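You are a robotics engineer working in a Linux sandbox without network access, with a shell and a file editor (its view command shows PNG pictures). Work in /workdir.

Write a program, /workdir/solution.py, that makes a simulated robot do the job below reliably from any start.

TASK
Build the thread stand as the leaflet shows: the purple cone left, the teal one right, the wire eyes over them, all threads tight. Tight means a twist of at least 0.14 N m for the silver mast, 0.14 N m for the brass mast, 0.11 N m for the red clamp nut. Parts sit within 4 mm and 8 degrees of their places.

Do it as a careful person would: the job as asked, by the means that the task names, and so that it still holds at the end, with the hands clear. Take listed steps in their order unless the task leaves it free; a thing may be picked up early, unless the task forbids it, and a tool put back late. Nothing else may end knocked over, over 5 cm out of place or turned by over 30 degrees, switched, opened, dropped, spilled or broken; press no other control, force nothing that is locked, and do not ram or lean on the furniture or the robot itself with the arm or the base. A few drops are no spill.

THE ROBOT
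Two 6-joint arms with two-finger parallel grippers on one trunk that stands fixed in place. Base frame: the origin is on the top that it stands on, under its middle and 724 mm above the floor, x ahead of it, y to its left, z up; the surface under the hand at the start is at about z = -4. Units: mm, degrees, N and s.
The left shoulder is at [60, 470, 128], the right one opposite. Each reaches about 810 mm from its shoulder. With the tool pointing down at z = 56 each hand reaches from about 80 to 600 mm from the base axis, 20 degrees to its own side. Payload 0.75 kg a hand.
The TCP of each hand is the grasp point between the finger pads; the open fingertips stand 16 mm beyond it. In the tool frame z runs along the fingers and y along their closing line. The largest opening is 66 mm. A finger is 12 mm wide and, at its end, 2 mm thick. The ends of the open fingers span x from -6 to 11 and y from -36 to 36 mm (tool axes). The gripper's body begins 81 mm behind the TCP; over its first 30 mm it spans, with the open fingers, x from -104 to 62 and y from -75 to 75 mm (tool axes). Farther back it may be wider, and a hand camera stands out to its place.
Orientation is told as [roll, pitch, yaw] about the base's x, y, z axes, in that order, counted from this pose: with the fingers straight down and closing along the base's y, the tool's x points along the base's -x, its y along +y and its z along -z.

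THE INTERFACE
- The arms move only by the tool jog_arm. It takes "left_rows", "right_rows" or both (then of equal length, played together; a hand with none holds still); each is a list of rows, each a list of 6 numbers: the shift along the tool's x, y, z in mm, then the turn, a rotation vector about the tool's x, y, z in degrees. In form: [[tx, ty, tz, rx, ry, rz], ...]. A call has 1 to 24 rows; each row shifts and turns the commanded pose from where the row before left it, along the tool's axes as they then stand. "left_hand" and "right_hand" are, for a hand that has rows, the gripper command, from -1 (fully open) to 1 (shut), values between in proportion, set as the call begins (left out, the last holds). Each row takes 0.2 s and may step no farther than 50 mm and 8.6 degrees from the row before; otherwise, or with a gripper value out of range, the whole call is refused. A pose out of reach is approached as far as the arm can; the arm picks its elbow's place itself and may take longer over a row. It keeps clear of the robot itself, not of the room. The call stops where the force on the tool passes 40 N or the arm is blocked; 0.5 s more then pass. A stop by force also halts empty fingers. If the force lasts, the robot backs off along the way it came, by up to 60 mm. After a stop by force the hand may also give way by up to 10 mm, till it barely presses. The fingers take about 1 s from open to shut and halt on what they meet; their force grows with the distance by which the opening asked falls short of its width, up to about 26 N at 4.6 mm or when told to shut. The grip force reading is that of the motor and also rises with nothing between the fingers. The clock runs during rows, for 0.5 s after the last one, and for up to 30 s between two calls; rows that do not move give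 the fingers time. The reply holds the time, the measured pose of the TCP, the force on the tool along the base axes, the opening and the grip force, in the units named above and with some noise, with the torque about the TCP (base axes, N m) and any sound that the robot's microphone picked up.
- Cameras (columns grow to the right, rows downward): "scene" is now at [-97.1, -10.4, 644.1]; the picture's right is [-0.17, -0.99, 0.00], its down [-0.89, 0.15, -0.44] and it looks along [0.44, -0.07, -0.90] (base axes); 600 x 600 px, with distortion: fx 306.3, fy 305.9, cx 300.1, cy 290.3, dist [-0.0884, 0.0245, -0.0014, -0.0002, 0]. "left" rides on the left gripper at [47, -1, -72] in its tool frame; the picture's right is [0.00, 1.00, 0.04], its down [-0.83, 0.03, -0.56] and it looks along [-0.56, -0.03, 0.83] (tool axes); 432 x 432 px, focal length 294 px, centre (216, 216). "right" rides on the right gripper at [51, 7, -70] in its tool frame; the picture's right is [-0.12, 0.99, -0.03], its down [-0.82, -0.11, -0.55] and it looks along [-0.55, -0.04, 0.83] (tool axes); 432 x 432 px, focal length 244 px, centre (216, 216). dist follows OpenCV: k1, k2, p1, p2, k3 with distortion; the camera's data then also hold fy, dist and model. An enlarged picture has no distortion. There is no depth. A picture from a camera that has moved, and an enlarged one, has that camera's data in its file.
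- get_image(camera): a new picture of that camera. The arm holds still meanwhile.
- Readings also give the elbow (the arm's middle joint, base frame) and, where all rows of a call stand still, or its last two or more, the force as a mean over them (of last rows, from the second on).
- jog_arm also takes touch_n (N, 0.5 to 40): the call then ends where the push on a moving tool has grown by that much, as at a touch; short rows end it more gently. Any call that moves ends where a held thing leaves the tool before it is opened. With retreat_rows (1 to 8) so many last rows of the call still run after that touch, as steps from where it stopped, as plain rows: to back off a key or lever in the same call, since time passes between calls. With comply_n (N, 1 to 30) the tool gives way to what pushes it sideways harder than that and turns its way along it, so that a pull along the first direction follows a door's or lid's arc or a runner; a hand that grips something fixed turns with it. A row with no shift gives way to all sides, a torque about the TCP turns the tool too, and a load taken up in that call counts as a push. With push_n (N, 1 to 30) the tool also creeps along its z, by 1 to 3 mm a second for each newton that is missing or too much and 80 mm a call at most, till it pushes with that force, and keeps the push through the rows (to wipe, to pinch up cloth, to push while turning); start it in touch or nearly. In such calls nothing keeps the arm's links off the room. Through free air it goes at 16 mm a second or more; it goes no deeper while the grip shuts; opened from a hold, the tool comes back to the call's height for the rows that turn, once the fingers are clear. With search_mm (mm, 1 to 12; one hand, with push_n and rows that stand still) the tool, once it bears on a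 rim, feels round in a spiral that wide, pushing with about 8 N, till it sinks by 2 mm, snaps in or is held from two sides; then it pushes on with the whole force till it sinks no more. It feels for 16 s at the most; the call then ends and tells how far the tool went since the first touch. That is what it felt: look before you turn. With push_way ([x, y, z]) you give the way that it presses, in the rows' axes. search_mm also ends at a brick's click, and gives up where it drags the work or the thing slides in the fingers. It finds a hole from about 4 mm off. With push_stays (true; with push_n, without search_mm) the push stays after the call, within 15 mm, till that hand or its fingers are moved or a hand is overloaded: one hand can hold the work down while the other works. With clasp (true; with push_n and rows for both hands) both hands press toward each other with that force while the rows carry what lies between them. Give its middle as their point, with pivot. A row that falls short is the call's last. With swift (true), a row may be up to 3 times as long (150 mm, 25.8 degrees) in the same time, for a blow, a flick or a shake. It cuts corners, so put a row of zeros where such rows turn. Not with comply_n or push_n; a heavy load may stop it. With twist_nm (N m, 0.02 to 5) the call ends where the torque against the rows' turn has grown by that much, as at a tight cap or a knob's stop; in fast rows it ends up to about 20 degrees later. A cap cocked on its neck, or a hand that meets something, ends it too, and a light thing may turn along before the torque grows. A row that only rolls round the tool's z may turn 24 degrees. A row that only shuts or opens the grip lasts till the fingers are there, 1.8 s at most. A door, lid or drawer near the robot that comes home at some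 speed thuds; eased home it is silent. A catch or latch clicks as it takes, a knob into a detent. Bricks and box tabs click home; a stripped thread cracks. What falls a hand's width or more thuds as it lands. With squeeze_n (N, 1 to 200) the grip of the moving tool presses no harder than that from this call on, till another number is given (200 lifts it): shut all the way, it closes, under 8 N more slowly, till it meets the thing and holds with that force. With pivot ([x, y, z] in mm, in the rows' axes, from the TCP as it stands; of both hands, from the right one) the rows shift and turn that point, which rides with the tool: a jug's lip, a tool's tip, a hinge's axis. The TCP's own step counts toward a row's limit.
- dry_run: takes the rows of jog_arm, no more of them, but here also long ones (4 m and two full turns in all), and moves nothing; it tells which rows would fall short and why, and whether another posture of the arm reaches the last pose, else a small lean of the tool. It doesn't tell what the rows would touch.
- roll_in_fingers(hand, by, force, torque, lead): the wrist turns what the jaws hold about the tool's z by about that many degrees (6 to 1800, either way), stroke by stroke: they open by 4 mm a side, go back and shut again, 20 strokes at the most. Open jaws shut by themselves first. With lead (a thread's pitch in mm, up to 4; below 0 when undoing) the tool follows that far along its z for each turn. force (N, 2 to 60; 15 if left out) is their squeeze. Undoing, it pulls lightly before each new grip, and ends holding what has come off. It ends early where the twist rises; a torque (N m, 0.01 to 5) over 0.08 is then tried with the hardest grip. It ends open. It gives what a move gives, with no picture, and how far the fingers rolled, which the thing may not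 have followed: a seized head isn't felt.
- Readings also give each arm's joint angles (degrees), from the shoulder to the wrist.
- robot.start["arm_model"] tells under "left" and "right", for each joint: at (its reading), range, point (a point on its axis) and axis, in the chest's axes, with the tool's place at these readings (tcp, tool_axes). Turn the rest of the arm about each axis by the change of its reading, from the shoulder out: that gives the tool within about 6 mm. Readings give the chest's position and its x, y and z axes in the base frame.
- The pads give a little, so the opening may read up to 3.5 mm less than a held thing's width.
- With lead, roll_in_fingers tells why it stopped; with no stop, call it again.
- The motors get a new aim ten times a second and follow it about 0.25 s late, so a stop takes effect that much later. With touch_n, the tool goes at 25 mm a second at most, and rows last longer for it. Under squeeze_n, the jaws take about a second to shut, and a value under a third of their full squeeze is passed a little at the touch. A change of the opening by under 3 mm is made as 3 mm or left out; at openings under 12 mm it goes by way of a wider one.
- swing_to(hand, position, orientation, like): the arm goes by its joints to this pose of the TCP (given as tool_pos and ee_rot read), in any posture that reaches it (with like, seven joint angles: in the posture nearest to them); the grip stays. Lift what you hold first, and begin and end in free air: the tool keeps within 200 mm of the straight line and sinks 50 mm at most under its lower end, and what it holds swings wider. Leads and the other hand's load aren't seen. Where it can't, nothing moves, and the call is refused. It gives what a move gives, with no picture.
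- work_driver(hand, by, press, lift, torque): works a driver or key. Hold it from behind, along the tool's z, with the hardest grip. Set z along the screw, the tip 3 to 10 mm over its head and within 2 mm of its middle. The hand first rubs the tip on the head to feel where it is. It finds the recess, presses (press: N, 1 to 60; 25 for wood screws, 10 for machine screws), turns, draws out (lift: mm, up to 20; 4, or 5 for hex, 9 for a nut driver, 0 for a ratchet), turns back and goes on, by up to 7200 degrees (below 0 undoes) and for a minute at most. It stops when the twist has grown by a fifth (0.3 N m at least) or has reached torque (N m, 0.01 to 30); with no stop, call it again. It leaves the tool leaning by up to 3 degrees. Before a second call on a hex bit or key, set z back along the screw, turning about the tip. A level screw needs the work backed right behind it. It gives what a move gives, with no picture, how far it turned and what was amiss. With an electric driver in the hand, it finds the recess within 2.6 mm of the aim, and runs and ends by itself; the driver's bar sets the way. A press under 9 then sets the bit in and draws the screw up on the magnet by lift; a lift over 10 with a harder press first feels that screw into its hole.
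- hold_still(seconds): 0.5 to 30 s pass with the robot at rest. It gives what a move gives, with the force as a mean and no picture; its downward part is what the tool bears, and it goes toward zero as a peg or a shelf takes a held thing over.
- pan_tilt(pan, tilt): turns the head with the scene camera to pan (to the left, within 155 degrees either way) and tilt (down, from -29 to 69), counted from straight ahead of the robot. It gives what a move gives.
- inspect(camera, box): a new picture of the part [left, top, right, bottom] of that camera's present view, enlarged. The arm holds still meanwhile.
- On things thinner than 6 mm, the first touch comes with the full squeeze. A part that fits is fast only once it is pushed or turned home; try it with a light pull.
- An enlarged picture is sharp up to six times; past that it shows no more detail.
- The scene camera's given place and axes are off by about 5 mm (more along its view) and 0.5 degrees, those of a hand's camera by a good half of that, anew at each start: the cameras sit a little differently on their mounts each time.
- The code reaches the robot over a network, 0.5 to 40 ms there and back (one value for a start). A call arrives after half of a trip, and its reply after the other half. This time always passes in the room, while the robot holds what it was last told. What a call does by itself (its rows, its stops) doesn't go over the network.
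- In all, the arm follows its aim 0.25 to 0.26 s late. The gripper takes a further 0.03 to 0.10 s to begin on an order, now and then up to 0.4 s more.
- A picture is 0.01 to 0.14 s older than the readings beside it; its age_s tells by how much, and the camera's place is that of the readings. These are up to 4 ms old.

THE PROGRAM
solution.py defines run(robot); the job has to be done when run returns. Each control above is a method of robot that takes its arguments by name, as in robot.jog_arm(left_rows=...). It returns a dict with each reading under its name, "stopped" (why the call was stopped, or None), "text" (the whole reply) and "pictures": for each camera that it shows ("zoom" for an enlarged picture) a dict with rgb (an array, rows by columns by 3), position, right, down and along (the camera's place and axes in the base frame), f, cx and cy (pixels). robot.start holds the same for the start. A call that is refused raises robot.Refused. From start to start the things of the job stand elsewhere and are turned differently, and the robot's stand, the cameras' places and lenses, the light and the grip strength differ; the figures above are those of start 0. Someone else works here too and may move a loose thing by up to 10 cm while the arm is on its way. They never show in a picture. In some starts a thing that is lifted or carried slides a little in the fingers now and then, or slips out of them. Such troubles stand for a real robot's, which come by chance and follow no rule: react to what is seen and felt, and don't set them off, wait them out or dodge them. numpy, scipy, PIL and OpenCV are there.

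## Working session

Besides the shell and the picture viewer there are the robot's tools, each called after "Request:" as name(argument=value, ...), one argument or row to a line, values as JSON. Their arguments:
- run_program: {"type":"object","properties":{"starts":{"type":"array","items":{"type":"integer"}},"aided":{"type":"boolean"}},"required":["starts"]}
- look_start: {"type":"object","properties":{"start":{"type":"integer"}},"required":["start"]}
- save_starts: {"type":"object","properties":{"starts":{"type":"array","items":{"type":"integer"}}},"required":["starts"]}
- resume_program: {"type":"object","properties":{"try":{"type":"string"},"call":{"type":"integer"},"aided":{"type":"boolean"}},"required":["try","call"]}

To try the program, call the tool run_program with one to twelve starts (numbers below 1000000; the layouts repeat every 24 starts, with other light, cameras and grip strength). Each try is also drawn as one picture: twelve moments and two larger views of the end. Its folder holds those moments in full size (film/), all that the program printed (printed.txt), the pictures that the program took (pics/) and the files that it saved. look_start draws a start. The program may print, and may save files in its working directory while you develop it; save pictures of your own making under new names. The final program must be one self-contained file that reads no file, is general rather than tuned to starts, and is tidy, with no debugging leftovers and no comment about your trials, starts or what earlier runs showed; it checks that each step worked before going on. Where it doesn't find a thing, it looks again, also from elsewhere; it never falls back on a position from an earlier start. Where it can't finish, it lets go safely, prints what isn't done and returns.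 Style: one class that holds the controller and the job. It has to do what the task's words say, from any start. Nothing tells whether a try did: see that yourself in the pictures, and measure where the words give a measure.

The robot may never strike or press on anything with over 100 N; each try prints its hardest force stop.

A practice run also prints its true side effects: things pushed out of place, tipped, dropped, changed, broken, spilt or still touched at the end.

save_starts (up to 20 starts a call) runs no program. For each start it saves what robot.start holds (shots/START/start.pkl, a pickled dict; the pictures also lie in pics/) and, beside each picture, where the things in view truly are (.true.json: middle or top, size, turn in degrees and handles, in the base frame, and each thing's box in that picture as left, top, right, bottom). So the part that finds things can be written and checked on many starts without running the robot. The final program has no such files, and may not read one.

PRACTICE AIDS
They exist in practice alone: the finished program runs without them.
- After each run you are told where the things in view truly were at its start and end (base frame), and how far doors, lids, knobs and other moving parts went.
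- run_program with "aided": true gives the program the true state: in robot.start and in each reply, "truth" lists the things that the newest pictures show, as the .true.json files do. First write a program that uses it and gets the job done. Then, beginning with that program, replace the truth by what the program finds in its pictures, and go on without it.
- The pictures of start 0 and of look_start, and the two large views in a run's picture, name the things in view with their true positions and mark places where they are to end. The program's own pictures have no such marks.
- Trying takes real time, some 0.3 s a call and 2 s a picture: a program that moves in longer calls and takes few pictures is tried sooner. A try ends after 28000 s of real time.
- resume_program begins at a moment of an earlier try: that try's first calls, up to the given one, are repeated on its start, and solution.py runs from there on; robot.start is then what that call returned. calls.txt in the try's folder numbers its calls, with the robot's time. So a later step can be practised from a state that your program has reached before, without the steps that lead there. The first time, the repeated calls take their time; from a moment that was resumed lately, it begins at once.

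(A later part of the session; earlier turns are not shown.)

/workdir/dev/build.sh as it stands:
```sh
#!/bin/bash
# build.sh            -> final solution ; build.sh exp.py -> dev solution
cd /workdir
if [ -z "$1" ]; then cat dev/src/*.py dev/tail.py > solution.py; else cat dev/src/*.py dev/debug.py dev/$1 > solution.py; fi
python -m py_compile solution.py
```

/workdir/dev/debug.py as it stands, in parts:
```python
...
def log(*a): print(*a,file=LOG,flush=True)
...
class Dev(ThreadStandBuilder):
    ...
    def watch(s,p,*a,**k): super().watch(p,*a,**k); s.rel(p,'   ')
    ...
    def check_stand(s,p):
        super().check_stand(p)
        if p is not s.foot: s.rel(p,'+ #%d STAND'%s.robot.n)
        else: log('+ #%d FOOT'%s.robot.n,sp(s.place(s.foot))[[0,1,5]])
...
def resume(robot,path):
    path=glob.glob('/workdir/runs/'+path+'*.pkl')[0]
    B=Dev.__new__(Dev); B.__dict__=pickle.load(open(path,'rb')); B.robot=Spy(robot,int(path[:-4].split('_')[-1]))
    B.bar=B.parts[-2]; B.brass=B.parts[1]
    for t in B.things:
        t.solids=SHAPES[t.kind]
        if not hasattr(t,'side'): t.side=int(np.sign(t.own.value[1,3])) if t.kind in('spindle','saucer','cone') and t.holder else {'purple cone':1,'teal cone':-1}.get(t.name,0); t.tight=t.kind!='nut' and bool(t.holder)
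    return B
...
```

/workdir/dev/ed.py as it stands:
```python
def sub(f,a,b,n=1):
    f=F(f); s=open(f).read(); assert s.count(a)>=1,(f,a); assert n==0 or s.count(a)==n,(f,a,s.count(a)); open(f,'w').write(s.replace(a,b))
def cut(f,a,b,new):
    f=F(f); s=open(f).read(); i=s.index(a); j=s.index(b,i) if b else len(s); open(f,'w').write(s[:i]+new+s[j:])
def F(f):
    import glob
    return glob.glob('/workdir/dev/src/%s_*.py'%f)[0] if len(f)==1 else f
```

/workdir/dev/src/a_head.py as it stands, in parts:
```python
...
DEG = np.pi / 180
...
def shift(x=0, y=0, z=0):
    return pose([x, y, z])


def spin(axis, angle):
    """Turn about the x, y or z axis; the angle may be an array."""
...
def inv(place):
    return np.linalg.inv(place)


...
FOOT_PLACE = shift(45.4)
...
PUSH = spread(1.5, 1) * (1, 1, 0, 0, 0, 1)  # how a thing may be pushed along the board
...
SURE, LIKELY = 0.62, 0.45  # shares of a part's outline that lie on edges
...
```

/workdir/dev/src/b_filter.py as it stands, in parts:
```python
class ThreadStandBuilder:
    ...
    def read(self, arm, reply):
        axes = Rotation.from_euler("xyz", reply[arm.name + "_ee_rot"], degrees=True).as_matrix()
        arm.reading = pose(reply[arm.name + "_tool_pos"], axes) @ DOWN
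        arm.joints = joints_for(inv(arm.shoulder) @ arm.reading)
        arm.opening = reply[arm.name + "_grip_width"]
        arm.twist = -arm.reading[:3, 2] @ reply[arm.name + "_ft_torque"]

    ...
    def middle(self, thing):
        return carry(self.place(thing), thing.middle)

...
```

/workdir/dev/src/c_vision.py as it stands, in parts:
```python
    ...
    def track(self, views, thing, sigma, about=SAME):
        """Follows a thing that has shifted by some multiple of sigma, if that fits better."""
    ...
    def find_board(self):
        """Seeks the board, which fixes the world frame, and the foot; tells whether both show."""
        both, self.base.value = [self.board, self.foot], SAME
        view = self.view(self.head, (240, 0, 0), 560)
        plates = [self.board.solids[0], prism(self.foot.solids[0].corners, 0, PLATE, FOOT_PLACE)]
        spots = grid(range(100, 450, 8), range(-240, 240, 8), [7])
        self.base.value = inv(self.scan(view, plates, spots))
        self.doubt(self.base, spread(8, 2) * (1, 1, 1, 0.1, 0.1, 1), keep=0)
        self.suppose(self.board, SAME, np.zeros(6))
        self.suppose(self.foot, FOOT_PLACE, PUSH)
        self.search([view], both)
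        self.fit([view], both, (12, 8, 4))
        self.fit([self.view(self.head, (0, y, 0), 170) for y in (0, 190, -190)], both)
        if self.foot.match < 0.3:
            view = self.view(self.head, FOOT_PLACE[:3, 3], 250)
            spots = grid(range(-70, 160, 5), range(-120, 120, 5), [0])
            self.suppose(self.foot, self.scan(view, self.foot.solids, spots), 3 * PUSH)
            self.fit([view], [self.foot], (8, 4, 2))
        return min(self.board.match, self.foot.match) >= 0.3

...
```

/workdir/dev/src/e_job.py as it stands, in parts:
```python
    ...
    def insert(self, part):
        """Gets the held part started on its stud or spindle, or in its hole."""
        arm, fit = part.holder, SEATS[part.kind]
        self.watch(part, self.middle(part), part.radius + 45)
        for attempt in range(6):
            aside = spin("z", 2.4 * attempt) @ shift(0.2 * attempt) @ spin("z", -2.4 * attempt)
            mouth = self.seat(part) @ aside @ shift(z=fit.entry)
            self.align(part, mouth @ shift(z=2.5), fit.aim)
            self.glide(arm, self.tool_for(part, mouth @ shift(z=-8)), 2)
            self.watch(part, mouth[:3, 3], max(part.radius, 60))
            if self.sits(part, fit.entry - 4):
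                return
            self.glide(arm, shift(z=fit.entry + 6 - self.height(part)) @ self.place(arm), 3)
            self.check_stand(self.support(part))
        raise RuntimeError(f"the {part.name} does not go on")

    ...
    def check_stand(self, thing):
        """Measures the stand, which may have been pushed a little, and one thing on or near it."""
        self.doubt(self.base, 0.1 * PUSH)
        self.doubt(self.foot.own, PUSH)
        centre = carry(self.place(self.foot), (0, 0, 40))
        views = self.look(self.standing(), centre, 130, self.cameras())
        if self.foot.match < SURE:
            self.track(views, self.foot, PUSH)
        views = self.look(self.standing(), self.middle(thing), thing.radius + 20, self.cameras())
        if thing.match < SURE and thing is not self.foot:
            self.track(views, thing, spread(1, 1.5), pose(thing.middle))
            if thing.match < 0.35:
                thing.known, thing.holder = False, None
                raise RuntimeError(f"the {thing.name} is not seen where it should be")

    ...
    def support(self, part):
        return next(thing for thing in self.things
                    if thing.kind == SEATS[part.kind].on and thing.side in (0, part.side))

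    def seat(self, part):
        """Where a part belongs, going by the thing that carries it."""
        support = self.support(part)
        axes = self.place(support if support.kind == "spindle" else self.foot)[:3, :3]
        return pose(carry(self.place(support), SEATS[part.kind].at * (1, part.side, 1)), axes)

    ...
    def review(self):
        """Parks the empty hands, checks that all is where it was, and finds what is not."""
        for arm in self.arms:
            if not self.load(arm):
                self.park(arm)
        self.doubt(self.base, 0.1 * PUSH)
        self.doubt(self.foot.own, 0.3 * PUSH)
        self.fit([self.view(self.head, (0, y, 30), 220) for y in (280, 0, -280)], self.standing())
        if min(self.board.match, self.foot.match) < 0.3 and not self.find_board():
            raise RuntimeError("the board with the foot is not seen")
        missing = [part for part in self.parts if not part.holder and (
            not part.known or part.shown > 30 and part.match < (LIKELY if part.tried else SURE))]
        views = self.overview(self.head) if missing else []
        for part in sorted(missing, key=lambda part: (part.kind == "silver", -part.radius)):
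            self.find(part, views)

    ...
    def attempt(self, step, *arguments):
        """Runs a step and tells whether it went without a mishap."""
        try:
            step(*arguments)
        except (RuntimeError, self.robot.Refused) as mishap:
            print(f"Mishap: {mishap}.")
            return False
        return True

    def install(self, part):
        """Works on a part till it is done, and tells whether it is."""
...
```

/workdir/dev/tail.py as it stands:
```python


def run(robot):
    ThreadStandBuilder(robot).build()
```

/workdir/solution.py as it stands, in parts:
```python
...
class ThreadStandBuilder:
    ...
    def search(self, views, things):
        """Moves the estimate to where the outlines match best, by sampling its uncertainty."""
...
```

Request:
run_program(
  starts=[69,500,501,502,503,504,505,506,507,508,509,510],
  aided=true,
)

```text
start 69: the program ran to its end; ended at 45 s after 50 calls; force stops 0; side effects: none; picture: runs/035_start69/film.png
truly, at the start (base frame, mm): thread guide bar middle [132.0, -27.0, 11.0], turned 86.0 degrees; wooden spindle middle [138.0, 128.0, 64.0], turned 61.0 degrees; cone saucer middle [284.0, 287.0, 7.0], turned 24.0 degrees; purple serger cone middle [225.0, 181.0, 55.0], turned 50.0 degrees; wooden spindle middle [130.0, -213.0, 64.0], turned 166.0 degrees; cone saucer middle [177.0, -352.0, 12.0], turned 43.0 degrees; teal serger cone middle [263.0, -282.0, 55.0], turned -127.0 degrees; silver mast middle [301.0, -198.0, 63.0], turned 107.0 degrees; brass mast middle [308.0, 105.0, 64.0], turned -47.0 degrees; red clamp nut middle [251.0, -336.0, 14.0], turned 0.0 degrees; leaflet middle [457.0, -410.0, 127.0], turned -91.0 degrees; thread stand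 foot middle [264.0, -46.0, 22.0], turned -91.0 degrees; thread stand parts board middle [219.0, -45.0, 9.0], turned -91.0 degrees; ironing board middle [712.0, -346.0, -287.0], turned -91.0 degrees; cream pillowcase middle [706.0, -441.0, 157.0], its own corners [[593.0, -255.0, 154.0], [593.0, -262.0, 156.0], [591.0, -261.0, 158.0], [600.0, -257.0, 158.0]], 28% lying open; iron heat dial middle [719.0, -52.0, 236.0], turned to 0.0 degrees (shut 0.0, open 270.0)
truly, at the end (base frame, mm): thread guide bar middle [132.0, -27.0, 11.0], turned 86.0 degrees; wooden spindle middle [138.0, 128.0, 64.0], turned 61.0 degrees; cone saucer middle [284.0, 287.0, 7.0], turned 24.0 degrees; purple serger cone middle [225.0, 181.0, 55.0], turned 50.0 degrees; wooden spindle middle [130.0, -213.0, 64.0], turned 166.0 degrees; cone saucer middle [177.0, -352.0, 12.0], turned 43.0 degrees; teal serger cone middle [263.0, -282.0, 55.0], turned -127.0 degrees; silver mast middle [301.0, -198.0, 63.0], turned 107.0 degrees; brass mast middle [308.0, 105.0, 64.0], turned -47.0 degrees; red clamp nut middle [251.0, -336.0, 14.0], turned 0.0 degrees; leaflet middle [457.0, -410.0, 127.0], turned -91.0 degrees; orange t-shirt middle [225.0, -711.0, 20.0], its own corners (two of the hem, then the upper outer ends) [[243.0, -719.0, -5.0], [210.0, -660.0, -5.0], [189.0, -623.0, -1.0], [289.0, -785.0, -5.0]], the middle of its top edge [227.0, -596.0, -5.0], 24% lying open; thread stand foot middle [264.0, -46.0, 22.0], turned -91.0 degrees; thread stand parts board middle [219.0, -45.0, 9.0], turned -91.0 degrees
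truly, parts that move: iron heat dial turns from 0 (shut) to 270 (open) degrees: 0 at the start, 0 to 0 on the way, 0 at the end

start 500: the program ran to its end; ended at 40 s after 39 calls; force stops 0; side effects: none; picture: runs/035_start500/film.png
truly, at the start (base frame, mm): thread guide bar middle [155.0, -39.0, 11.0], turned -82.0 degrees; wooden spindle middle [138.0, 135.0, 66.0], turned 30.0 degrees; cone saucer middle [105.0, 261.0, 12.0], turned -131.0 degrees; purple serger cone middle [309.0, -318.0, 56.0], turned 75.0 degrees; wooden spindle middle [175.0, -213.0, 66.0], turned 27.0 degrees; cone saucer middle [207.0, -266.0, 12.0], turned -93.0 degrees; teal serger cone middle [243.0, 180.0, 56.0], turned -112.0 degrees; silver mast middle [313.0, 119.0, 64.0], turned 149.0 degrees; brass mast middle [350.0, -152.0, 65.0], turned 177.0 degrees; red clamp nut middle [173.0, 102.0, 14.0], turned -176.0 degrees; thread stand foot middle [289.0, -25.0, 22.0], turned -84.0 degrees; thread stand parts board middle [243.0, -30.0, 9.0], turned -84.0 degrees; leaflet middle [542.0, -392.0, 126.0], turned -84.0 degrees; iron heat dial middle [740.0, 28.0, 233.0], turned to 0.0 degrees (shut 0.0, open 270.0); iron middle [738.0, 43.0, 230.0], turned -84.0 degrees
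truly, at the end (base frame, mm): thread guide bar middle [155.0, -39.0, 11.0], turned -82.0 degrees; wooden spindle middle [138.0, 135.0, 66.0], turned 30.0 degrees; cone saucer middle [105.0, 261.0, 12.0], turned -131.0 degrees; purple serger cone middle [309.0, -318.0, 56.0], turned 75.0 degrees; wooden spindle middle [175.0, -213.0, 66.0], turned 27.0 degrees; cone saucer middle [207.0, -266.0, 12.0], turned -93.0 degrees; teal serger cone middle [243.0, 180.0, 56.0], turned -112.0 degrees; silver mast middle [313.0, 119.0, 64.0], turned 149.0 degrees; brass mast middle [350.0, -152.0, 65.0], turned 177.0 degrees; red clamp nut middle [173.0, 102.0, 14.0], turned -176.0 degrees; leaflet middle [542.0, -392.0, 126.0], turned -84.0 degrees; orange t-shirt middle [335.0, -690.0, 19.0], its own corners (two of the hem, then the upper outer ends) [[354.0, -695.0, -6.0], [314.0, -641.0, -5.0], [288.0, -607.0, -1.0], [409.0, -755.0, -6.0]], the middle of its top edge [323.0, -576.0, -5.0], 24% lying open; thread stand foot middle [289.0, -25.0, 22.0], turned -84.0 degrees; thread stand parts board middle [243.0, -30.0, 9.0], turned -84.0 degrees
truly, parts that move: iron heat dial turns from 0 (shut) to 270 (open) degrees: 0 at the start, 0 to 0 on the way, 0 at the end

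start 501: the program ran to its end; ended at 49 s after 48 calls; force stops 0; side effects: none; picture: runs/035_start501/film.png
truly, at the start (base frame, mm): thread guide bar middle [132.0, -27.0, 11.0], turned 86.0 degrees; wooden spindle middle [138.0, 128.0, 64.0], turned 61.0 degrees; cone saucer middle [284.0, 287.0, 7.0], turned 24.0 degrees; purple serger cone middle [225.0, 181.0, 55.0], turned 50.0 degrees; wooden spindle middle [130.0, -213.0, 64.0], turned 166.0 degrees; cone saucer middle [177.0, -352.0, 12.0], turned 43.0 degrees; teal serger cone middle [263.0, -282.0, 55.0], turned -127.0 degrees; silver mast middle [301.0, -198.0, 63.0], turned 107.0 degrees; brass mast middle [308.0, 105.0, 64.0], turned -47.0 degrees; red clamp nut middle [251.0, -336.0, 14.0], turned 0.0 degrees; thread stand foot middle [264.0, -46.0, 22.0], turned -91.0 degrees; thread stand parts board middle [219.0, -45.0, 9.0], turned -91.0 degrees; leaflet middle [457.0, -410.0, 127.0], turned -91.0 degrees; iron heat dial middle [719.0, -52.0, 236.0], turned to 0.0 degrees (shut 0.0, open 270.0); iron middle [719.0, -37.0, 232.0], turned -91.0 degrees
truly, at the end (base frame, mm): thread guide bar middle [132.0, -27.0, 11.0], turned 86.0 degrees; wooden spindle middle [138.0, 128.0, 64.0], turned 61.0 degrees; cone saucer middle [284.0, 287.0, 7.0], turned 24.0 degrees; purple serger cone middle [225.0, 181.0, 55.0], turned 50.0 degrees; wooden spindle middle [130.0, -213.0, 64.0], turned 166.0 degrees; cone saucer middle [177.0, -352.0, 12.0], turned 43.0 degrees; teal serger cone middle [263.0, -282.0, 55.0], turned -127.0 degrees; silver mast middle [301.0, -198.0, 63.0], turned 107.0 degrees; brass mast middle [308.0, 105.0, 64.0], turned -47.0 degrees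; red clamp nut middle [251.0, -336.0, 14.0], turned 0.0 degrees; leaflet middle [457.0, -410.0, 127.0], turned -91.0 degrees; orange t-shirt middle [225.0, -711.0, 20.0], its own corners (two of the hem, then the upper outer ends) [[243.0, -719.0, -5.0], [210.0, -660.0, -5.0], [189.0, -623.0, -1.0], [289.0, -785.0, -5.0]], the middle of its top edge [227.0, -596.0, -5.0], 24% lying open; thread stand foot middle [264.0, -46.0, 22.0], turned -91.0 degrees; thread stand parts board middle [219.0, -45.0, 9.0], turned -91.0 degrees
truly, parts that move: iron heat dial turns from 0 (shut) to 270 (open) degrees: 0 at the start, 0 to 0 on the way, 0 at the end

start 502: the program ran to its end; ended at 45 s after 39 calls; force stops 0; side effects: none; picture: runs/035_start502/film.png
truly, at the start (base frame, mm): thread guide bar middle [147.0, -23.0, 16.0], turned 90.0 degrees; wooden spindle middle [117.0, 132.0, 72.0], turned -95.0 degrees; cone saucer middle [154.0, 180.0, 17.0], turned 36.0 degrees; purple serger cone middle [312.0, 269.0, 62.0], turned 43.0 degrees; wooden spindle middle [168.0, -220.0, 72.0], turned 109.0 degrees; cone saucer middle [227.0, -396.0, 5.0], turned -96.0 degrees; teal serger cone middle [355.0, -332.0, 62.0], turned 77.0 degrees; silver mast middle [296.0, 138.0, 70.0], turned 115.0 degrees; brass mast middle [331.0, -151.0, 71.0], turned 30.0 degrees; red clamp nut middle [219.0, -153.0, 20.0], turned 1.0 degrees; thread stand foot middle [277.0, -25.0, 28.0], turned -82.0 degrees; thread stand parts board middle [230.0, -31.0, 14.0], turned -82.0 degrees; leaflet middle [530.0, -340.0, 131.0], turned -81.0 degrees; iron middle [722.0, 59.0, 233.0], turned -82.0 degrees
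truly, at the end (base frame, mm): thread guide bar middle [147.0, -23.0, 16.0], turned 90.0 degrees; wooden spindle middle [117.0, 132.0, 72.0], turned -95.0 degrees; cone saucer middle [154.0, 180.0, 17.0], turned 36.0 degrees; purple serger cone middle [312.0, 269.0, 62.0], turned 43.0 degrees; wooden spindle middle [168.0, -220.0, 72.0], turned 109.0 degrees; cone saucer middle [227.0, -396.0, 5.0], turned -96.0 degrees; teal serger cone middle [355.0, -332.0, 62.0], turned 77.0 degrees; silver mast middle [296.0, 138.0, 70.0], turned 115.0 degrees; brass mast middle [331.0, -151.0, 71.0], turned 30.0 degrees; red clamp nut middle [219.0, -153.0, 20.0], turned 1.0 degrees; leaflet middle [530.0, -340.0, 131.0], turned -81.0 degrees; orange t-shirt middle [347.0, -687.0, 24.0], its own corners (two of the hem, then the upper outer ends) [[366.0, -693.0, 0.0], [324.0, -640.0, 0.0], [297.0, -607.0, 4.0], [423.0, -750.0, -1.0]], the middle of its top edge [330.0, -574.0, 0.0], 24% lying open; thread stand foot middle [277.0, -25.0, 28.0], turned -82.0 degrees; thread stand parts board middle [230.0, -31.0, 14.0], turned -82.0 degrees

start 503: the program ran to its end; ended at 45 s after 50 calls; force stops 0; side effects: none; picture: runs/035_start503/film.png
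truly, at the start (base frame, mm): thread guide bar middle [115.0, -16.0, 15.0], turned -93.0 degrees; wooden spindle middle [109.0, 149.0, 71.0], turned -30.0 degrees; cone saucer middle [309.0, 302.0, 16.0], turned -167.0 degrees; purple serger cone middle [142.0, 269.0, 61.0], turned 132.0 degrees; wooden spindle middle [123.0, -204.0, 71.0], turned -161.0 degrees; cone saucer middle [169.0, -358.0, 13.0], turned 150.0 degrees; teal serger cone middle [276.0, -335.0, 61.0], turned -81.0 degrees; silver mast middle [289.0, 151.0, 69.0], turned 97.0 degrees; brass mast middle [316.0, -172.0, 70.0], turned 160.0 degrees; red clamp nut middle [191.0, -221.0, 19.0], turned -145.0 degrees; leaflet middle [476.0, -417.0, 130.0], turned -87.0 degrees; thread stand foot middle [251.0, -22.0, 27.0], turned -88.0 degrees; thread stand parts board middle [204.0, -24.0, 13.0], turned -88.0 degrees; iron heat dial middle [704.0, 2.0, 230.0], turned to 0.0 degrees (shut 0.0, open 270.0); iron middle [703.0, 15.0, 227.0], turned -88.0 degrees; cream pillowcase middle [715.0, -389.0, 160.0], its own corners [[590.0, -211.0, 158.0], [591.0, -217.0, 159.0], [589.0, -216.0, 161.0], [597.0, -212.0, 162.0]], 28% lying open
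truly, at the end (base frame, mm): thread guide bar middle [115.0, -16.0, 15.0], turned -93.0 degrees; wooden spindle middle [109.0, 149.0, 71.0], turned -30.0 degrees; cone saucer middle [309.0, 302.0, 16.0], turned -167.0 degrees; purple serger cone middle [142.0, 269.0, 61.0], turned 132.0 degrees; wooden spindle middle [123.0, -204.0, 71.0], turned -161.0 degrees; cone saucer middle [169.0, -358.0, 13.0], turned 150.0 degrees; teal serger cone middle [276.0, -335.0, 61.0], turned -81.0 degrees; silver mast middle [289.0, 151.0, 69.0], turned 97.0 degrees; brass mast middle [316.0, -172.0, 70.0], turned 160.0 degrees; red clamp nut middle [191.0, -221.0, 19.0], turned -145.0 degrees; leaflet middle [476.0, -417.0, 130.0], turned -87.0 degrees; orange t-shirt middle [252.0, -688.0, 23.0], its own corners (two of the hem, then the upper outer ends) [[270.0, -696.0, -1.0], [234.0, -638.0, -1.0], [211.0, -603.0, 3.0], [321.0, -758.0, -2.0]], the middle of its top edge [247.0, -574.0, -1.0], 24% lying open; thread stand foot middle [251.0, -22.0, 27.0], turned -88.0 degrees
truly, parts that move: iron heat dial turns from 0 (shut) to 270 (open) degrees: 0 at the start, 0 to 0 on the way, 0 at the end

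start 504: the program ran to its end; ended at 45 s after 49 calls; force stops 0; side effects: none; picture: runs/035_start504/film.png
truly, at the start (base frame, mm): thread guide bar middle [148.0, -37.0, 13.0], turned 90.0 degrees; wooden spindle middle [150.0, 135.0, 67.0], turned 101.0 degrees; cone saucer middle [173.0, 233.0, 14.0], turned 70.0 degrees; purple serger cone middle [346.0, 271.0, 58.0], turned -178.0 degrees; wooden spindle middle [148.0, -208.0, 67.0], turned -121.0 degrees; cone saucer middle [189.0, -335.0, 14.0], turned 56.0 degrees; teal serger cone middle [276.0, -439.0, 15.0], turned 159.0 degrees; silver mast middle [304.0, -214.0, 65.0], turned 180.0 degrees; brass mast middle [333.0, 130.0, 66.0], turned -40.0 degrees; red clamp nut middle [151.0, -153.0, 16.0], turned 109.0 degrees; thread stand foot middle [280.0, -38.0, 24.0], turned -90.0 degrees; thread stand parts board middle [235.0, -37.0, 11.0], turned -90.0 degrees; leaflet middle [479.0, -399.0, 128.0], turned -90.0 degrees; iron heat dial middle [735.0, -36.0, 233.0], turned to 0.0 degrees (shut 0.0, open 270.0); iron middle [735.0, -21.0, 230.0], turned -90.0 degrees; cream pillowcase middle [728.0, -426.0, 159.0], its own corners [[612.0, -241.0, 156.0], [612.0, -248.0, 158.0], [610.0, -247.0, 159.0], [619.0, -243.0, 160.0]], 28% lying open
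truly, at the end (base frame, mm): thread guide bar middle [148.0, -37.0, 13.0], turned 90.0 degrees; wooden spindle middle [150.0, 135.0, 67.0], turned 101.0 degrees; cone saucer middle [173.0, 233.0, 14.0], turned 70.0 degrees; purple serger cone middle [346.0, 271.0, 58.0], turned -178.0 degrees; wooden spindle middle [148.0, -208.0, 67.0], turned -121.0 degrees; cone saucer middle [189.0, -335.0, 14.0], turned 56.0 degrees; teal serger cone middle [276.0, -439.0, 15.0], turned 159.0 degrees; silver mast middle [304.0, -214.0, 65.0], turned 180.0 degrees; brass mast middle [333.0, 130.0, 66.0], turned -40.0 degrees; red clamp nut middle [151.0, -153.0, 16.0], turned 109.0 degrees; leaflet middle [479.0, -399.0, 128.0], turned -90.0 degrees; orange t-shirt middle [252.0, -703.0, 21.0], its own corners (two of the hem, then the upper outer ends) [[270.0, -711.0, -3.0], [236.0, -653.0, -3.0], [215.0, -616.0, 1.0], [318.0, -776.0, -4.0]], the middle of its top edge [252.0, -589.0, -3.0], 24% lying open; thread stand foot middle [280.0, -38.0, 24.0], turned -90.0 degrees; thread stand parts board middle [235.0, -37.0, 11.0], turned -90.0 degrees
truly, parts that move: iron heat dial turns from 0 (shut) to 270 (open) degrees: 0 at the start, 0 to 0 on the way, 0 at the end

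start 505: the program ran to its end; ended at 46 s after 41 calls; force stops 0; side effects: none; picture: runs/035_start505/film.png
truly, at the start (base frame, mm): thread guide bar middle [150.0, -27.0, 16.0], turned 94.0 degrees; wooden spindle middle [116.0, 149.0, 72.0], turned 78.0 degrees; cone saucer middle [195.0, 138.0, 17.0], turned 172.0 degrees; purple serger cone middle [308.0, 254.0, 62.0], turned -91.0 degrees; wooden spindle middle [160.0, -205.0, 72.0], turned -82.0 degrees; cone saucer middle [236.0, -297.0, 17.0], turned -116.0 degrees; teal serger cone middle [360.0, -322.0, 62.0], turned 160.0 degrees; silver mast middle [295.0, 151.0, 70.0], turned -99.0 degrees; brass mast middle [320.0, -173.0, 71.0], turned -113.0 degrees; red clamp nut middle [131.0, -181.0, 19.0], turned 93.0 degrees; thread stand foot middle [273.0, -11.0, 28.0], turned -83.0 degrees; thread stand parts board middle [226.0, -17.0, 14.0], turned -83.0 degrees; leaflet middle [519.0, -332.0, 131.0], turned -84.0 degrees; iron heat dial middle [722.0, 50.0, 232.0], turned to 0.0 degrees (shut 0.0, open 270.0); iron middle [720.0, 64.0, 229.0], turned -83.0 degrees
truly, at the end (base frame, mm): thread guide bar middle [150.0, -27.0, 16.0], turned 94.0 degrees; wooden spindle middle [116.0, 149.0, 72.0], turned 78.0 degrees; cone saucer middle [195.0, 138.0, 17.0], turned 172.0 degrees; purple serger cone middle [308.0, 254.0, 62.0], turned -91.0 degrees; wooden spindle middle [160.0, -205.0, 72.0], turned -82.0 degrees; cone saucer middle [236.0, -297.0, 17.0], turned -116.0 degrees; teal serger cone middle [360.0, -322.0, 62.0], turned 160.0 degrees; silver mast middle [295.0, 151.0, 70.0], turned -99.0 degrees; brass mast middle [320.0, -173.0, 71.0], turned -113.0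 degrees; red clamp nut middle [131.0, -181.0, 19.0], turned 93.0 degrees; leaflet middle [519.0, -332.0, 131.0], turned -84.0 degrees; orange t-shirt middle [330.0, -675.0, 24.0], its own corners (two of the hem, then the upper outer ends) [[348.0, -681.0, -1.0], [308.0, -627.0, -1.0], [281.0, -594.0, 3.0], [404.0, -739.0, -1.0]], the middle of its top edge [315.0, -562.0, -1.0], 24% lying open
truly, parts that move: iron heat dial turns from 0 (shut) to 270 (open) degrees: 0 at the start, 0 to 0 on the way, 0 at the end

start 506: the program ran to its end; ended at 45 s after 39 calls; force stops 0; side effects: none; picture: runs/035_start506/film.png
truly, at the start (base frame, mm): thread guide bar middle [141.0, -95.0, 15.0], turned 102.0 degrees; wooden spindle middle [75.0, 82.0, 71.0], turned 73.0 degrees; cone saucer middle [187.0, 259.0, 15.0], turned -147.0 degrees; purple serger cone middle [195.0, 72.0, 62.0], turned 121.0 degrees; wooden spindle middle [185.0, -268.0, 71.0], turned 128.0 degrees; cone saucer middle [202.0, -330.0, 16.0], turned 50.0 degrees; teal serger cone middle [377.0, -314.0, 62.0], turned -160.0 degrees; silver mast middle [294.0, 89.0, 70.0], turned 43.0 degrees; brass mast middle [344.0, -186.0, 71.0], turned 105.0 degrees; red clamp nut middle [313.0, -358.0, 18.0], turned 90.0 degrees; leaflet middle [555.0, -347.0, 130.0], turned -75.0 degrees; thread stand foot middle [274.0, -61.0, 27.0], turned -76.0 degrees; thread stand parts board middle [228.0, -73.0, 13.0], turned -76.0 degrees
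truly, at the end (base frame, mm): thread guide bar middle [141.0, -95.0, 15.0], turned 102.0 degrees; wooden spindle middle [75.0, 82.0, 71.0], turned 73.0 degrees; cone saucer middle [187.0, 259.0, 15.0], turned -147.0 degrees; purple serger cone middle [195.0, 72.0, 62.0], turned 121.0 degrees; wooden spindle middle [185.0, -268.0, 71.0], turned 128.0 degrees; cone saucer middle [202.0, -330.0, 16.0], turned 50.0 degrees; teal serger cone middle [377.0, -314.0, 62.0], turned -160.0 degrees; silver mast middle [294.0, 89.0, 70.0], turned 43.0 degrees; brass mast middle [344.0, -186.0, 71.0], turned 105.0 degrees; red clamp nut middle [313.0, -358.0, 18.0], turned 90.0 degrees; leaflet middle [555.0, -347.0, 130.0], turned -75.0 degrees; thread stand parts board middle [228.0, -73.0, 13.0], turned -76.0 degrees; thread stand foot middle [274.0, -61.0, 27.0], turned -76.0 degrees; orange t-shirt middle [411.0, -714.0, 23.0], its own corners (two of the hem, then the upper outer ends) [[430.0, -717.0, -2.0], [383.0, -669.0, -2.0], [353.0, -639.0, 2.0], [493.0, -768.0, -2.0]], the middle of its top edge [383.0, -603.0, -1.0], 24% lying open

start 507: the program ran to its end; ended at 42 s after 40 calls; force stops 0; side effects: none; picture: runs/035_start507/film.png
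truly, at the start (base frame, mm): thread guide bar middle [126.0, -18.0, 9.0], turned 96.0 degrees; wooden spindle middle [109.0, 149.0, 63.0], turned 112.0 degrees; cone saucer middle [187.0, 152.0, 10.0], turned -102.0 degrees; purple serger cone middle [288.0, 209.0, 54.0], turned 111.0 degrees; wooden spindle middle [134.0, -197.0, 63.0], turned 145.0 degrees; cone saucer middle [189.0, -333.0, 10.0], turned 106.0 degrees; teal serger cone middle [295.0, -323.0, 54.0], turned -93.0 degrees; silver mast middle [290.0, -183.0, 62.0], turned 44.0 degrees; brass mast middle [269.0, 160.0, 63.0], turned -72.0 degrees; red clamp nut middle [209.0, -196.0, 12.0], turned -170.0 degrees; leaflet middle [486.0, -354.0, 124.0], turned -84.0 degrees; thread stand foot middle [254.0, -15.0, 20.0], turned -86.0 degrees; thread stand parts board middle [208.0, -18.0, 7.0], turned -86.0 degrees; iron heat dial middle [706.0, 23.0, 227.0], turned to 0.0 degrees (shut 0.0, open 270.0); iron middle [705.0, 38.0, 224.0], turned -86.0 degrees; cream pillowcase middle [731.0, -366.0, 154.0], its own corners [[600.0, -192.0, 152.0], [601.0, -199.0, 153.0], [599.0, -197.0, 155.0], [607.0, -193.0, 156.0]], 28% lying open
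truly, at the end (base frame, mm): thread guide bar middle [126.0, -18.0, 9.0], turned 96.0 degrees; wooden spindle middle [109.0, 149.0, 63.0], turned 112.0 degrees; cone saucer middle [187.0, 152.0, 10.0], turned -102.0 degrees; purple serger cone middle [288.0, 209.0, 54.0], turned 111.0 degrees; wooden spindle middle [134.0, -197.0, 63.0], turned 145.0 degrees; cone saucer middle [189.0, -333.0, 10.0], turned 106.0 degrees; teal serger cone middle [295.0, -323.0, 54.0], turned -93.0 degrees; silver mast middle [290.0, -183.0, 62.0], turned 44.0 degrees; brass mast middle [269.0, 160.0, 63.0], turned -72.0 degrees; red clamp nut middle [209.0, -196.0, 12.0], turned -170.0 degrees; leaflet middle [486.0, -354.0, 124.0], turned -84.0 degrees; orange t-shirt middle [278.0, -681.0, 17.0], its own corners (two of the hem, then the upper outer ends) [[296.0, -687.0, -7.0], [258.0, -631.0, -7.0], [234.0, -597.0, -3.0], [349.0, -748.0, -8.0]], the middle of its top edge [269.0, -566.0, -7.0], 24% lying open
truly, parts that move: iron heat dial turns from 0 (shut) to 270 (open) degrees: 0 at the start, 0 to 0 on the way, 0 at the end

start 508: the program ran to its end; ended at 40 s after 40 calls; force stops 0; side effects: none; picture: runs/035_start508/film.png
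truly, at the start (base frame, mm): thread guide bar middle [142.0, -40.0, 14.0], turned 103.0 degrees; wooden spindle middle [119.0, 138.0, 70.0], turned -51.0 degrees; cone saucer middle [112.0, 248.0, 15.0], turned -145.0 degrees; purple serger cone middle [251.0, -221.0, 60.0], turned -116.0 degrees; wooden spindle middle [150.0, -212.0, 70.0], turned 151.0 degrees; cone saucer middle [192.0, -370.0, 11.0], turned -30.0 degrees; teal serger cone middle [242.0, 294.0, 60.0], turned -95.0 degrees; silver mast middle [294.0, 153.0, 68.0], turned 52.0 degrees; brass mast middle [323.0, -177.0, 69.0], turned -158.0 degrees; red clamp nut middle [214.0, -173.0, 18.0], turned -98.0 degrees; thread stand foot middle [268.0, -25.0, 26.0], turned -85.0 degrees; thread stand parts board middle [222.0, -29.0, 12.0], turned -85.0 degrees; leaflet middle [499.0, -366.0, 129.0], turned -85.0 degrees; iron middle [718.0, 35.0, 238.0], turned -85.0 degrees; iron heat dial middle [720.0, 19.0, 241.0], turned to 0.0 degrees (shut 0.0, open 270.0)
truly, at the end (base frame, mm): thread guide bar middle [142.0, -40.0, 14.0], turned 103.0 degrees; wooden spindle middle [119.0, 138.0, 70.0], turned -51.0 degrees; cone saucer middle [112.0, 248.0, 15.0], turned -145.0 degrees; purple serger cone middle [251.0, -221.0, 60.0], turned -116.0 degrees; wooden spindle middle [150.0, -212.0, 70.0], turned 151.0 degrees; cone saucer middle [192.0, -370.0, 11.0], turned -30.0 degrees; teal serger cone middle [242.0, 294.0, 60.0], turned -95.0 degrees; silver mast middle [294.0, 153.0, 68.0], turned 52.0 degrees; brass mast middle [323.0, -177.0, 69.0], turned -158.0 degrees; red clamp nut middle [214.0, -173.0, 18.0], turned -98.0 degrees; leaflet middle [499.0, -366.0, 129.0], turned -85.0 degrees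; orange t-shirt middle [302.0, -690.0, 23.0], its own corners (two of the hem, then the upper outer ends) [[321.0, -697.0, -2.0], [282.0, -641.0, -2.0], [257.0, -607.0, 2.0], [374.0, -757.0, -2.0]], the middle of its top edge [292.0, -576.0, -2.0], 24% lying open; thread stand foot middle [268.0, -25.0, 26.0], turned -85.0 degrees; thread stand parts board middle [222.0, -29.0, 12.0], turned -85.0 degrees
truly, parts that move: iron heat dial turns from 0 (shut) to 270 (open) degrees: 0 at the start, 0 to 0 on the way, 0 at the end

start 509: the program ran to its end; ended at 43 s after 49 calls; force stops 0; side effects: none; picture: runs/035_start509/film.png
truly, at the start (base frame, mm): thread guide bar middle [145.0, -52.0, 16.0], turned 101.0 degrees; wooden spindle middle [126.0, 108.0, 69.0], turned 64.0 degrees; cone saucer middle [146.0, 226.0, 17.0], turned 65.0 degrees; purple serger cone middle [336.0, -286.0, 60.0], turned -66.0 degrees; wooden spindle middle [135.0, -238.0, 69.0], turned -8.0 degrees; cone saucer middle [169.0, -320.0, 17.0], turned -87.0 degrees; teal serger cone middle [268.0, 178.0, 60.0], turned 68.0 degrees; silver mast middle [294.0, 124.0, 67.0], turned 16.0 degrees; brass mast middle [336.0, -187.0, 68.0], turned 89.0 degrees; red clamp nut middle [190.0, -180.0, 19.0], turned 98.0 degrees; thread stand foot middle [269.0, -48.0, 27.0], turned -85.0 degrees; thread stand parts board middle [225.0, -52.0, 14.0], turned -85.0 degrees; leaflet middle [504.0, -405.0, 132.0], turned -85.0 degrees; iron heat dial middle [722.0, -3.0, 233.0], turned to 0.0 degrees (shut 0.0, open 270.0); iron middle [721.0, 11.0, 230.0], turned -85.0 degrees
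truly, at the end (base frame, mm): thread guide bar middle [145.0, -52.0, 16.0], turned 101.0 degrees; wooden spindle middle [126.0, 108.0, 69.0], turned 64.0 degrees; cone saucer middle [146.0, 226.0, 17.0], turned 65.0 degrees; purple serger cone middle [336.0, -286.0, 60.0], turned -66.0 degrees; wooden spindle middle [135.0, -238.0, 69.0], turned -8.0 degrees; cone saucer middle [169.0, -320.0, 17.0], turned -87.0 degrees; teal serger cone middle [268.0, 178.0, 60.0], turned 68.0 degrees; silver mast middle [294.0, 124.0, 67.0], turned 16.0 degrees; brass mast middle [336.0, -187.0, 68.0], turned 89.0 degrees; red clamp nut middle [190.0, -180.0, 19.0], turned 98.0 degrees; leaflet middle [504.0, -405.0, 132.0], turned -85.0 degrees; orange t-shirt middle [305.0, -714.0, 25.0], its own corners (two of the hem, then the upper outer ends) [[323.0, -720.0, 0.0], [284.0, -665.0, 0.0], [259.0, -631.0, 4.0], [377.0, -780.0, 0.0]], the middle of its top edge [294.0, -599.0, 0.0], 24% lying open; thread stand foot middle [269.0, -48.0, 27.0], turned -85.0 degrees; thread stand parts board middle [225.0, -52.0, 14.0], turned -85.0 degrees
truly, parts that move: iron heat dial turns from 0 (shut) to 270 (open) degrees: 0 at the start, 0 to 0 on the way, 0 at the end

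start 510: the program ran to its end; ended at 46 s after 55 calls; force stops 0; side effects: none; picture: runs/035_start510/film.png
truly, at the start (base frame, mm): thread guide bar middle [155.0, -11.0, 13.0], turned 99.0 degrees; wooden spindle middle [111.0, 152.0, 68.0], turned -79.0 degrees; cone saucer middle [241.0, 284.0, 14.0], turned 93.0 degrees; purple serger cone middle [228.0, 167.0, 59.0], turned -168.0 degrees; wooden spindle middle [176.0, -189.0, 68.0], turned -90.0 degrees; cone saucer middle [224.0, -345.0, 9.0], turned 161.0 degrees; teal serger cone middle [328.0, -238.0, 59.0], turned -70.0 degrees; silver mast middle [344.0, -109.0, 66.0], turned 105.0 degrees; brass mast middle [297.0, 145.0, 67.0], turned -68.0 degrees; red clamp nut middle [351.0, 154.0, 10.0], turned -175.0 degrees; thread stand foot middle [274.0, 6.0, 25.0], turned -79.0 degrees; thread stand parts board middle [229.0, -2.0, 11.0], turned -79.0 degrees; leaflet middle [546.0, -301.0, 128.0], turned -81.0 degrees; iron heat dial middle [720.0, 94.0, 239.0], turned to 0.0 degrees (shut 0.0, open 270.0); iron middle [717.0, 110.0, 235.0], turned -79.0 degrees
truly, at the end (base frame, mm): thread guide bar middle [155.0, -11.0, 13.0], turned 99.0 degrees; wooden spindle middle [111.0, 152.0, 68.0], turned -79.0 degrees; cone saucer middle [241.0, 284.0, 14.0], turned 93.0 degrees; purple serger cone middle [228.0, 167.0, 59.0], turned -168.0 degrees; wooden spindle middle [176.0, -189.0, 68.0], turned -90.0 degrees; cone saucer middle [224.0, -345.0, 9.0], turned 161.0 degrees; teal serger cone middle [328.0, -238.0, 59.0], turned -70.0 degrees; silver mast middle [344.0, -109.0, 66.0], turned 105.0 degrees; brass mast middle [297.0, 145.0, 67.0], turned -68.0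 degrees; red clamp nut middle [351.0, 154.0, 10.0], turned -175.0 degrees; leaflet middle [546.0, -301.0, 128.0], turned -81.0 degrees; orange t-shirt middle [374.0, -653.0, 22.0], its own corners (two of the hem, then the upper outer ends) [[393.0, -657.0, -3.0], [349.0, -606.0, -3.0], [321.0, -574.0, 1.0], [452.0, -712.0, -3.0]], the middle of its top edge [352.0, -540.0, -3.0], 24% lying open
truly, parts that move: iron heat dial turns from 0 (shut) to 270 (open) degrees: 0 at the start, 0 to 0 on the way, 0 at the end
```

```bash
cd /workdir; for d in $(ls -d runs/035* runs/036* 2>/dev/null); do echo $(basename $d) $(grep "CMP" $d/log.txt); grep "^!" $d/log.txt | cut -c1-120; done
```

```text
035_start500 CMP b82 f72 sil 73 bra 84 spi 82 spi 89 sau 74 sau 68 con 94 con 96 bar 89 nut 71 cpu 28 MB 282
035_start501 CMP b85 f71 sil 74 bra 85 spi 90 spi 78 sau 69 sau 70 con 94 con 91 bar 89 nut 76 cpu 36 MB 283
035_start502 CMP b79 f69 sil 67 bra 85 spi 81 spi 79 sau 76 sau 65 con 92 con 87 bar 89 nut 78 cpu 31 MB 280
035_start503 CMP b77 f72 sil 68 bra 85 spi 88 spi 82 sau 77 sau 72 con 94 con 96 bar 89 nut 82 cpu 31 MB 285
035_start504 CMP b81 f71 sil 73 bra 77 spi 81 spi 86 sau 75 sau 82 con 95 con 85 bar 84 nut 65 cpu 32 MB 286
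035_start505 CMP b83 f70 sil 66 bra 84 spi 83 spi 83 sau 71 sau 74 con 93 con 93 bar 92 nut 71 cpu 32 MB 285
035_start506 CMP b79 f77 sil 72 bra 79 spi 82 spi 80 sau 70 sau 72 con 96 con 90 bar 84 nut 80 cpu 34 MB 284
035_start507 CMP b79 f73 sil 72 bra 79 spi 85 spi 78 sau 79 sau 70 con 97 con 95 bar 87 nut 74 cpu 29 MB 282
035_start508 CMP b82 f72 sil 73 bra 78 spi 72 spi 83 sau 69 sau 79 con 95 con 92 bar 87 nut 73 cpu 28 MB 281
035_start509 CMP b79 f65 sil 75 bra 80 spi 89 spi 75 sau 74 sau 86 con 87 con 95 bar 93 nut 77 cpu 29 MB 283
035_start510 CMP b84 f72 sil 64 bra 82 spi 84 spi 84 sau 73 sau 72 con 94 con 94 bar 89 nut 59 [e13 t96/30] cpu 32 MB 281
!  #33 find clamp nut scene True 58% [140. 128.  12.] lean 96 
!  #54 find clamp nut scene True 60% [140. 128.  12.] lean 96 was [146. 128.   3.]
035_start69 CMP b83 f73 sil 67 bra 81 spi 89 spi 87 sau 72 sau 69 con 97 con 86 bar 84 nut 75 cpu 30 MB 281
```

```bash
cd /workdir && grep -h "weak foot\|track foot" runs/02[89]*/log.txt runs/03*/log.txt | cut -c1-100 | head; python - <<'E'
exec(open('dev/ed.py').read())
sub('e','''            self.track(views, self.foot, PUSH)
''','''            self.track(views, self.foot, PUSH)
            if self.foot.match < 0.35:
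                raise RuntimeError("the stand is not where it was")
''')
sub('e','''        self.watch(part, self.middle(part), part.radius + 45)
''','''        self.watch(part, self.middle(part), part.radius + 45)
        if self.support(part).match < LIKELY:
            self.check_stand(self.foot)
''')
sub('e','except (RuntimeError, self.robot.Refused)','except (RuntimeError, ValueError, self.robot.Refused)')
sub('e','''        if min(self.board.match, self.foot.match) < 0.3 and not''','''        if min(self.board.match, self.foot.match) < 0.4 and not''')
sub('c','''        if self.foot.match < 0.3:
            view =''','''        if self.foot.match < 0.4:
            view =''')
E
ls runs/032_start68/*.pkl | tr '\n' ' '; grep "^==" runs/032_start68/log.txt | head -5; grep -h -o "foo [0-9]*%" runs/03[12]*/log.txt | sort -k2 -n | uniq -c | head -14 | tr '\n' ' '
```

```text
!  #1251 weak foot 58%
runs/032_start68/ck_1024.pkl runs/032_start68/ck_1192.pkl runs/032_start68/ck_134.pkl runs/032_start68/ck_181.pkl runs/032_start68/ck_251.pkl runs/032_start68/ck_304.pkl runs/032_start68/ck_379.pkl runs/032_start68/ck_437.pkl runs/032_start68/ck_483.pkl runs/032_start68/ck_559.pkl runs/032_start68/ck_613.pkl runs/032_start68/ck_674.pkl runs/032_start68/ck_69.pkl runs/032_start68/ck_730.pkl runs/032_start68/ck_791.pkl runs/032_start68/ck_838.pkl runs/032_start68/ck_907.pkl == silver mast #69 t=134 cpu=269
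== screw #134 t=187 cpu=279
== tighten #181 t=258 cpu=282
== brass mast #251 t=333 cpu=285
== screw #304 t=382 cpu=293
      1 foo 6%       1 foo 41%       2 foo 46%       1 foo 47%       1 foo 48%       1 foo 49%       3 foo 50%       1 foo 51%       2 foo 52%       9 foo 53%       5 foo 54%       8 foo 55%       9 foo 56%       8 foo 57% 
```

```bash
cd /workdir && cat > dev/x11.py <<'E'
def run(robot):
    B=resume(robot,'032_start68/ck_251'); br=Dev.bring; todo=[shift(-25,50)@spin('z',10*DEG), shift(9,-8)]
    def f(s,part,goal,rise=0):
        global FOOT_PLACE
        if todo and len(todo)==(2 if part.kind=='brass' else 1):
            old=s.seat(part); s.foot.own.value=s.foot.own.value@todo.pop(0); FOOT_PLACE=s.foot.own.value.copy(); goal=s.seat(part)@inv(old)@goal; log('!  FALSIFIED')
        br(s,part,goal,rise)
    Dev.bring=f
    log('==',B.install(B.parts[1]),B.install(B.parts[2]))
E
dev/build.sh x11.py
```

```text
(no output)
```

Request:
resume_program(
  try="032_start68",
  call=251,
)

```text
start 68: the program ran to its end; ended at 668 s after 331 calls; force stops 0; side effects: none; picture: runs/036_start68/film.png
truly, at the start (base frame, mm): thread guide bar middle [155.0, -39.0, 11.0], turned -82.0 degrees; wooden spindle middle [138.0, 135.0, 66.0], turned 30.0 degrees; cone saucer middle [104.0, 262.0, 12.0], turned -131.0 degrees; purple serger cone middle [309.0, -318.0, 56.0], turned 75.0 degrees; wooden spindle middle [175.0, -212.0, 66.0], turned 27.0 degrees; cone saucer middle [207.0, -266.0, 12.0], turned -93.0 degrees; teal serger cone middle [243.0, 180.0, 56.0], turned -112.0 degrees; silver mast middle [313.0, 119.0, 64.0], turned 149.0 degrees; brass mast middle [350.0, -152.0, 65.0], turned 177.0 degrees; red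 clamp nut middle [173.0, 102.0, 14.0], turned -176.0 degrees; thread stand foot middle [289.0, -25.0, 22.0], turned -84.0 degrees; thread stand parts board middle [243.0, -29.0, 9.0], turned -84.0 degrees; leaflet middle [542.0, -392.0, 126.0], turned -84.0 degrees; iron heat dial middle [740.0, 28.0, 233.0], turned to 0.0 degrees (shut 0.0, open 270.0); iron middle [738.0, 43.0, 230.0], turned -84.0 degrees
truly, at the end (base frame, mm): thread guide bar middle [155.0, -39.0, 11.0], turned -82.0 degrees; wooden spindle middle [138.0, 135.0, 66.0], turned 30.0 degrees; cone saucer middle [105.0, 262.0, 12.0], turned -131.0 degrees; purple serger cone middle [309.0, -318.0, 56.0], turned 75.0 degrees; wooden spindle middle [268.0, -86.0, 81.0], turned 55.0 degrees; cone saucer middle [207.0, -266.0, 12.0], turned -93.0 degrees; teal serger cone middle [243.0, 181.0, 56.0], turned -112.0 degrees; silver mast middle [325.0, -21.0, 80.0], turned -117.0 degrees; brass mast middle [325.0, -21.0, 186.0], turned -86.0 degrees; red clamp nut middle [173.0, 102.0, 14.0], turned -176.0 degrees; thread stand foot middle [289.0, -25.0, 22.0], turned -84.0 degrees; thread stand parts board middle [243.0, -29.0, 9.0], turned -84.0 degrees; leaflet middle [542.0, -392.0, 126.0], turned -84.0 degrees
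truly, parts that move: iron heat dial turns from 0 (shut) to 270 (open) degrees: 0 at the start, 0 to 0 on the way, 0 at the end
Mishap: the brass mast can't reach its place in this grip.
```

```bash
cd /workdir; d=$(ls -d runs/* | tail -1); echo $d; grep -E "^!|STAND|FOOT|^==|\+ tighten" $d/log.txt | cut -c1-170 | head -40
```

```text
runs/036_start68
== brass mast #251 t=334 cpu=1
!  FALSIFIED
!! #280 the brass mast can't reach its place in this grip ['mount', 'bring']
== brass mast #280 t=366 cpu=4
+ #353 STAND silver mast at [ 0.2  0.1 -0.2] tilt [-0.3  0. ] foot [45.3 -0.1  0.1] 78%
+ #380 STAND brass mast at [ 0.  -0.   3.1] tilt [-0.2 -0. ] foot [45.5 -0.1  0.1] 84%
== screw #380 t=427 cpu=15
+ #446 STAND brass mast at [ 0.1 -0.   0.6] tilt [-0.2  0. ] foot [45.4 -0.1  0.1] 84%
== tighten #446 t=534 cpu=18
+ #518 STAND brass mast at [-0.  -0.  -0.2] tilt [-0.1  0.1] foot [45.9 -0.7 -0.5] 81%
+ tighten brass mast True n 35 w [21.8 21.8 22.2 22.9 23.7] T [13 25 39 32 26] median 1
== spindle #518 t=610 cpu=20
!  FALSIFIED
+ #556 FOOT [45.9 -0.8 -0.4]
+ #582 STAND spindle at [-0.5  0.2  0.2] tilt [-0.1 -0.2] foot [45.8 -0.8 -0.5] 90%
== True True
```

```bash
cd /workdir && dev/build.sh && wc -l solution.py && awk 'length>100{print FILENAME":"FNR": "length": "$0}' dev/src/*.py | sed 's#dev/src/##' ; python - <<'E'
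import ast,re,collections
s=open('/workdir/solution.py').read(); t=ast.parse(s)
names=[n.name for n in ast.walk(t) if isinstance(n,ast.FunctionDef)]
for n in t.body:
    if isinstance(n,ast.Assign): names+=[x.id for tg in n.targets for x in ast.walk(tg) if isinstance(x,ast.Name)]
    if isinstance(n,(ast.Import,ast.ImportFrom)): names+=[a.asname or a.name for a in n.names]
print('unused',[n for n in names if len(re.findall(r'\b%s\b'%n,s))<2])
top={n.name for n in t.body if isinstance(n,ast.FunctionDef)}
for f in ast.walk(t):
    if isinstance(f,ast.FunctionDef):
        st={x.id for x in ast.walk(f) if isinstance(x,ast.Name) and isinstance(x.ctx,ast.Store)}|{a.arg for a in f.args.args}
        ld={x.id for x in ast.walk(f) if isinstance(x,ast.Name) and isinstance(x.ctx,ast.Load)}
        if st-ld-{'_','self'}: print(f.name,'unused local',st-ld-{'_'})
        if st&top: print(f.name,'shadows',st&top)
print([l.strip() for l in s.split('\n') if re.search(r'open\(|print\(|truth',l)])
E
```

```text
1760 solution.py
a_head.py:352: 101:         "bar": ([0], [180], 90), "saucer": ([0, 20], [180, 160], 8), "nut": ([0, 30, 90], [180], 12),
a_head.py:444: 101:         torque = torque + (np.cross(lever, [0, 0, -newtons]) * axes).sum(-1) * (np.arange(6) <= link)
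a_head.py:489: 101:             & (saturation <= richest) & (value >= darkest) & (value <= brightest)).astype(np.float32)
a_head.py:547: 102:     strength = np.clip((across - 0.025) / 0.08, 0, 1) * np.clip(2 - 4 * along / (across + 1e-6), 0, 1)
a_head.py:550: 104:     offsets = steps[1:-1] + peak * 0.5 * (before - after) / np.minimum(before - 2 * here + after, -1e-6)
b_filter.py:111: 101:             return self.extend(self.frame(item.holder) if item.holder else base, item.link, item.own)
c_vision.py:40: 101:                 near = seen & behind_balls(np.r_[thing.middle, thing.radius][None], inside, from_eye)
c_vision.py:53: 101:                 apart = max(gap * length(from_eye - thing.middle) / view.focal, thing.radius / 50, 1)
c_vision.py:59: 103:                       for thing, (points, ways, _), keep in zip(things, drawn, seen) if keep.sum() > 5]
c_vision.py:94: 104:                 score += edge_score(outline.view, outline.local + np.tensordot(steps, outline.moves, 1),
c_vision.py:108: 103:                 np.concatenate(column) for column in zip(*(measure(item, reach) for item in outlines)))
c_vision.py:131: 104:                     hits.append((np.minimum(2 * strengths, 1) * (abs(offsets.T) < 1.8 * fine).T).max(1))
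c_vision.py:161: 101:             self.suppose(thing, place, spread(3, 12), thing.holder, pose(carry(place, thing.middle)))
c_vision.py:206: 102:         inside = (on_foot[..., :2] @ plate.normals.T < (plate.normals * plate.corners).sum(1)).all(-1)
c_vision.py:233: 101:                 scores = edge_score(view, local[keep] + turned(facing, points[shown] - thing.middle),
c_vision.py:252: 103:         self.suppose(thing, resting, np.r_[3, 3, 1, np.array([2, 2, 4]) * DEG] * (1 if upright else 2))
d_motion.py:39: 102:             arm.lead = np.clip(sag(arm.joints) + (aims[-1] - arm.joints) * (not stopped), -most, most)
d_motion.py:134: 102:                 return (room > (at_ends - 2 + from_ends * wanted / 120).min(1).clip(max=wanted)).all()
e_job.py:10: 101:         """How awkward it is to enter grips along the fingers and to leave upward, or the reverse."""
e_job.py:96: 102:                 self.reconsider(views[1:], part, pose(self.middle(part)) @ turns @ pose(-part.middle))
e_job.py:250: 102:         return not self.swing(arc, end) and arc.arm.opening * self.scale.value[0] > arc.spot.width - 4
e_job.py:394: 103:                     if plan and (lean(place) < lean(start) - 60 or self.plan(part, place, goal, rise)):
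unused ['__init__']
longest_run shadows {'run'}
vantages shadows {'heading'}
arc shadows {'run'}
['print(f"Mishap: {mishap}.")', 'print("Not done: the wire eyes are not over the cones.")', 'print(f"Not done: the {part.name} is not fast in its place.")']
```

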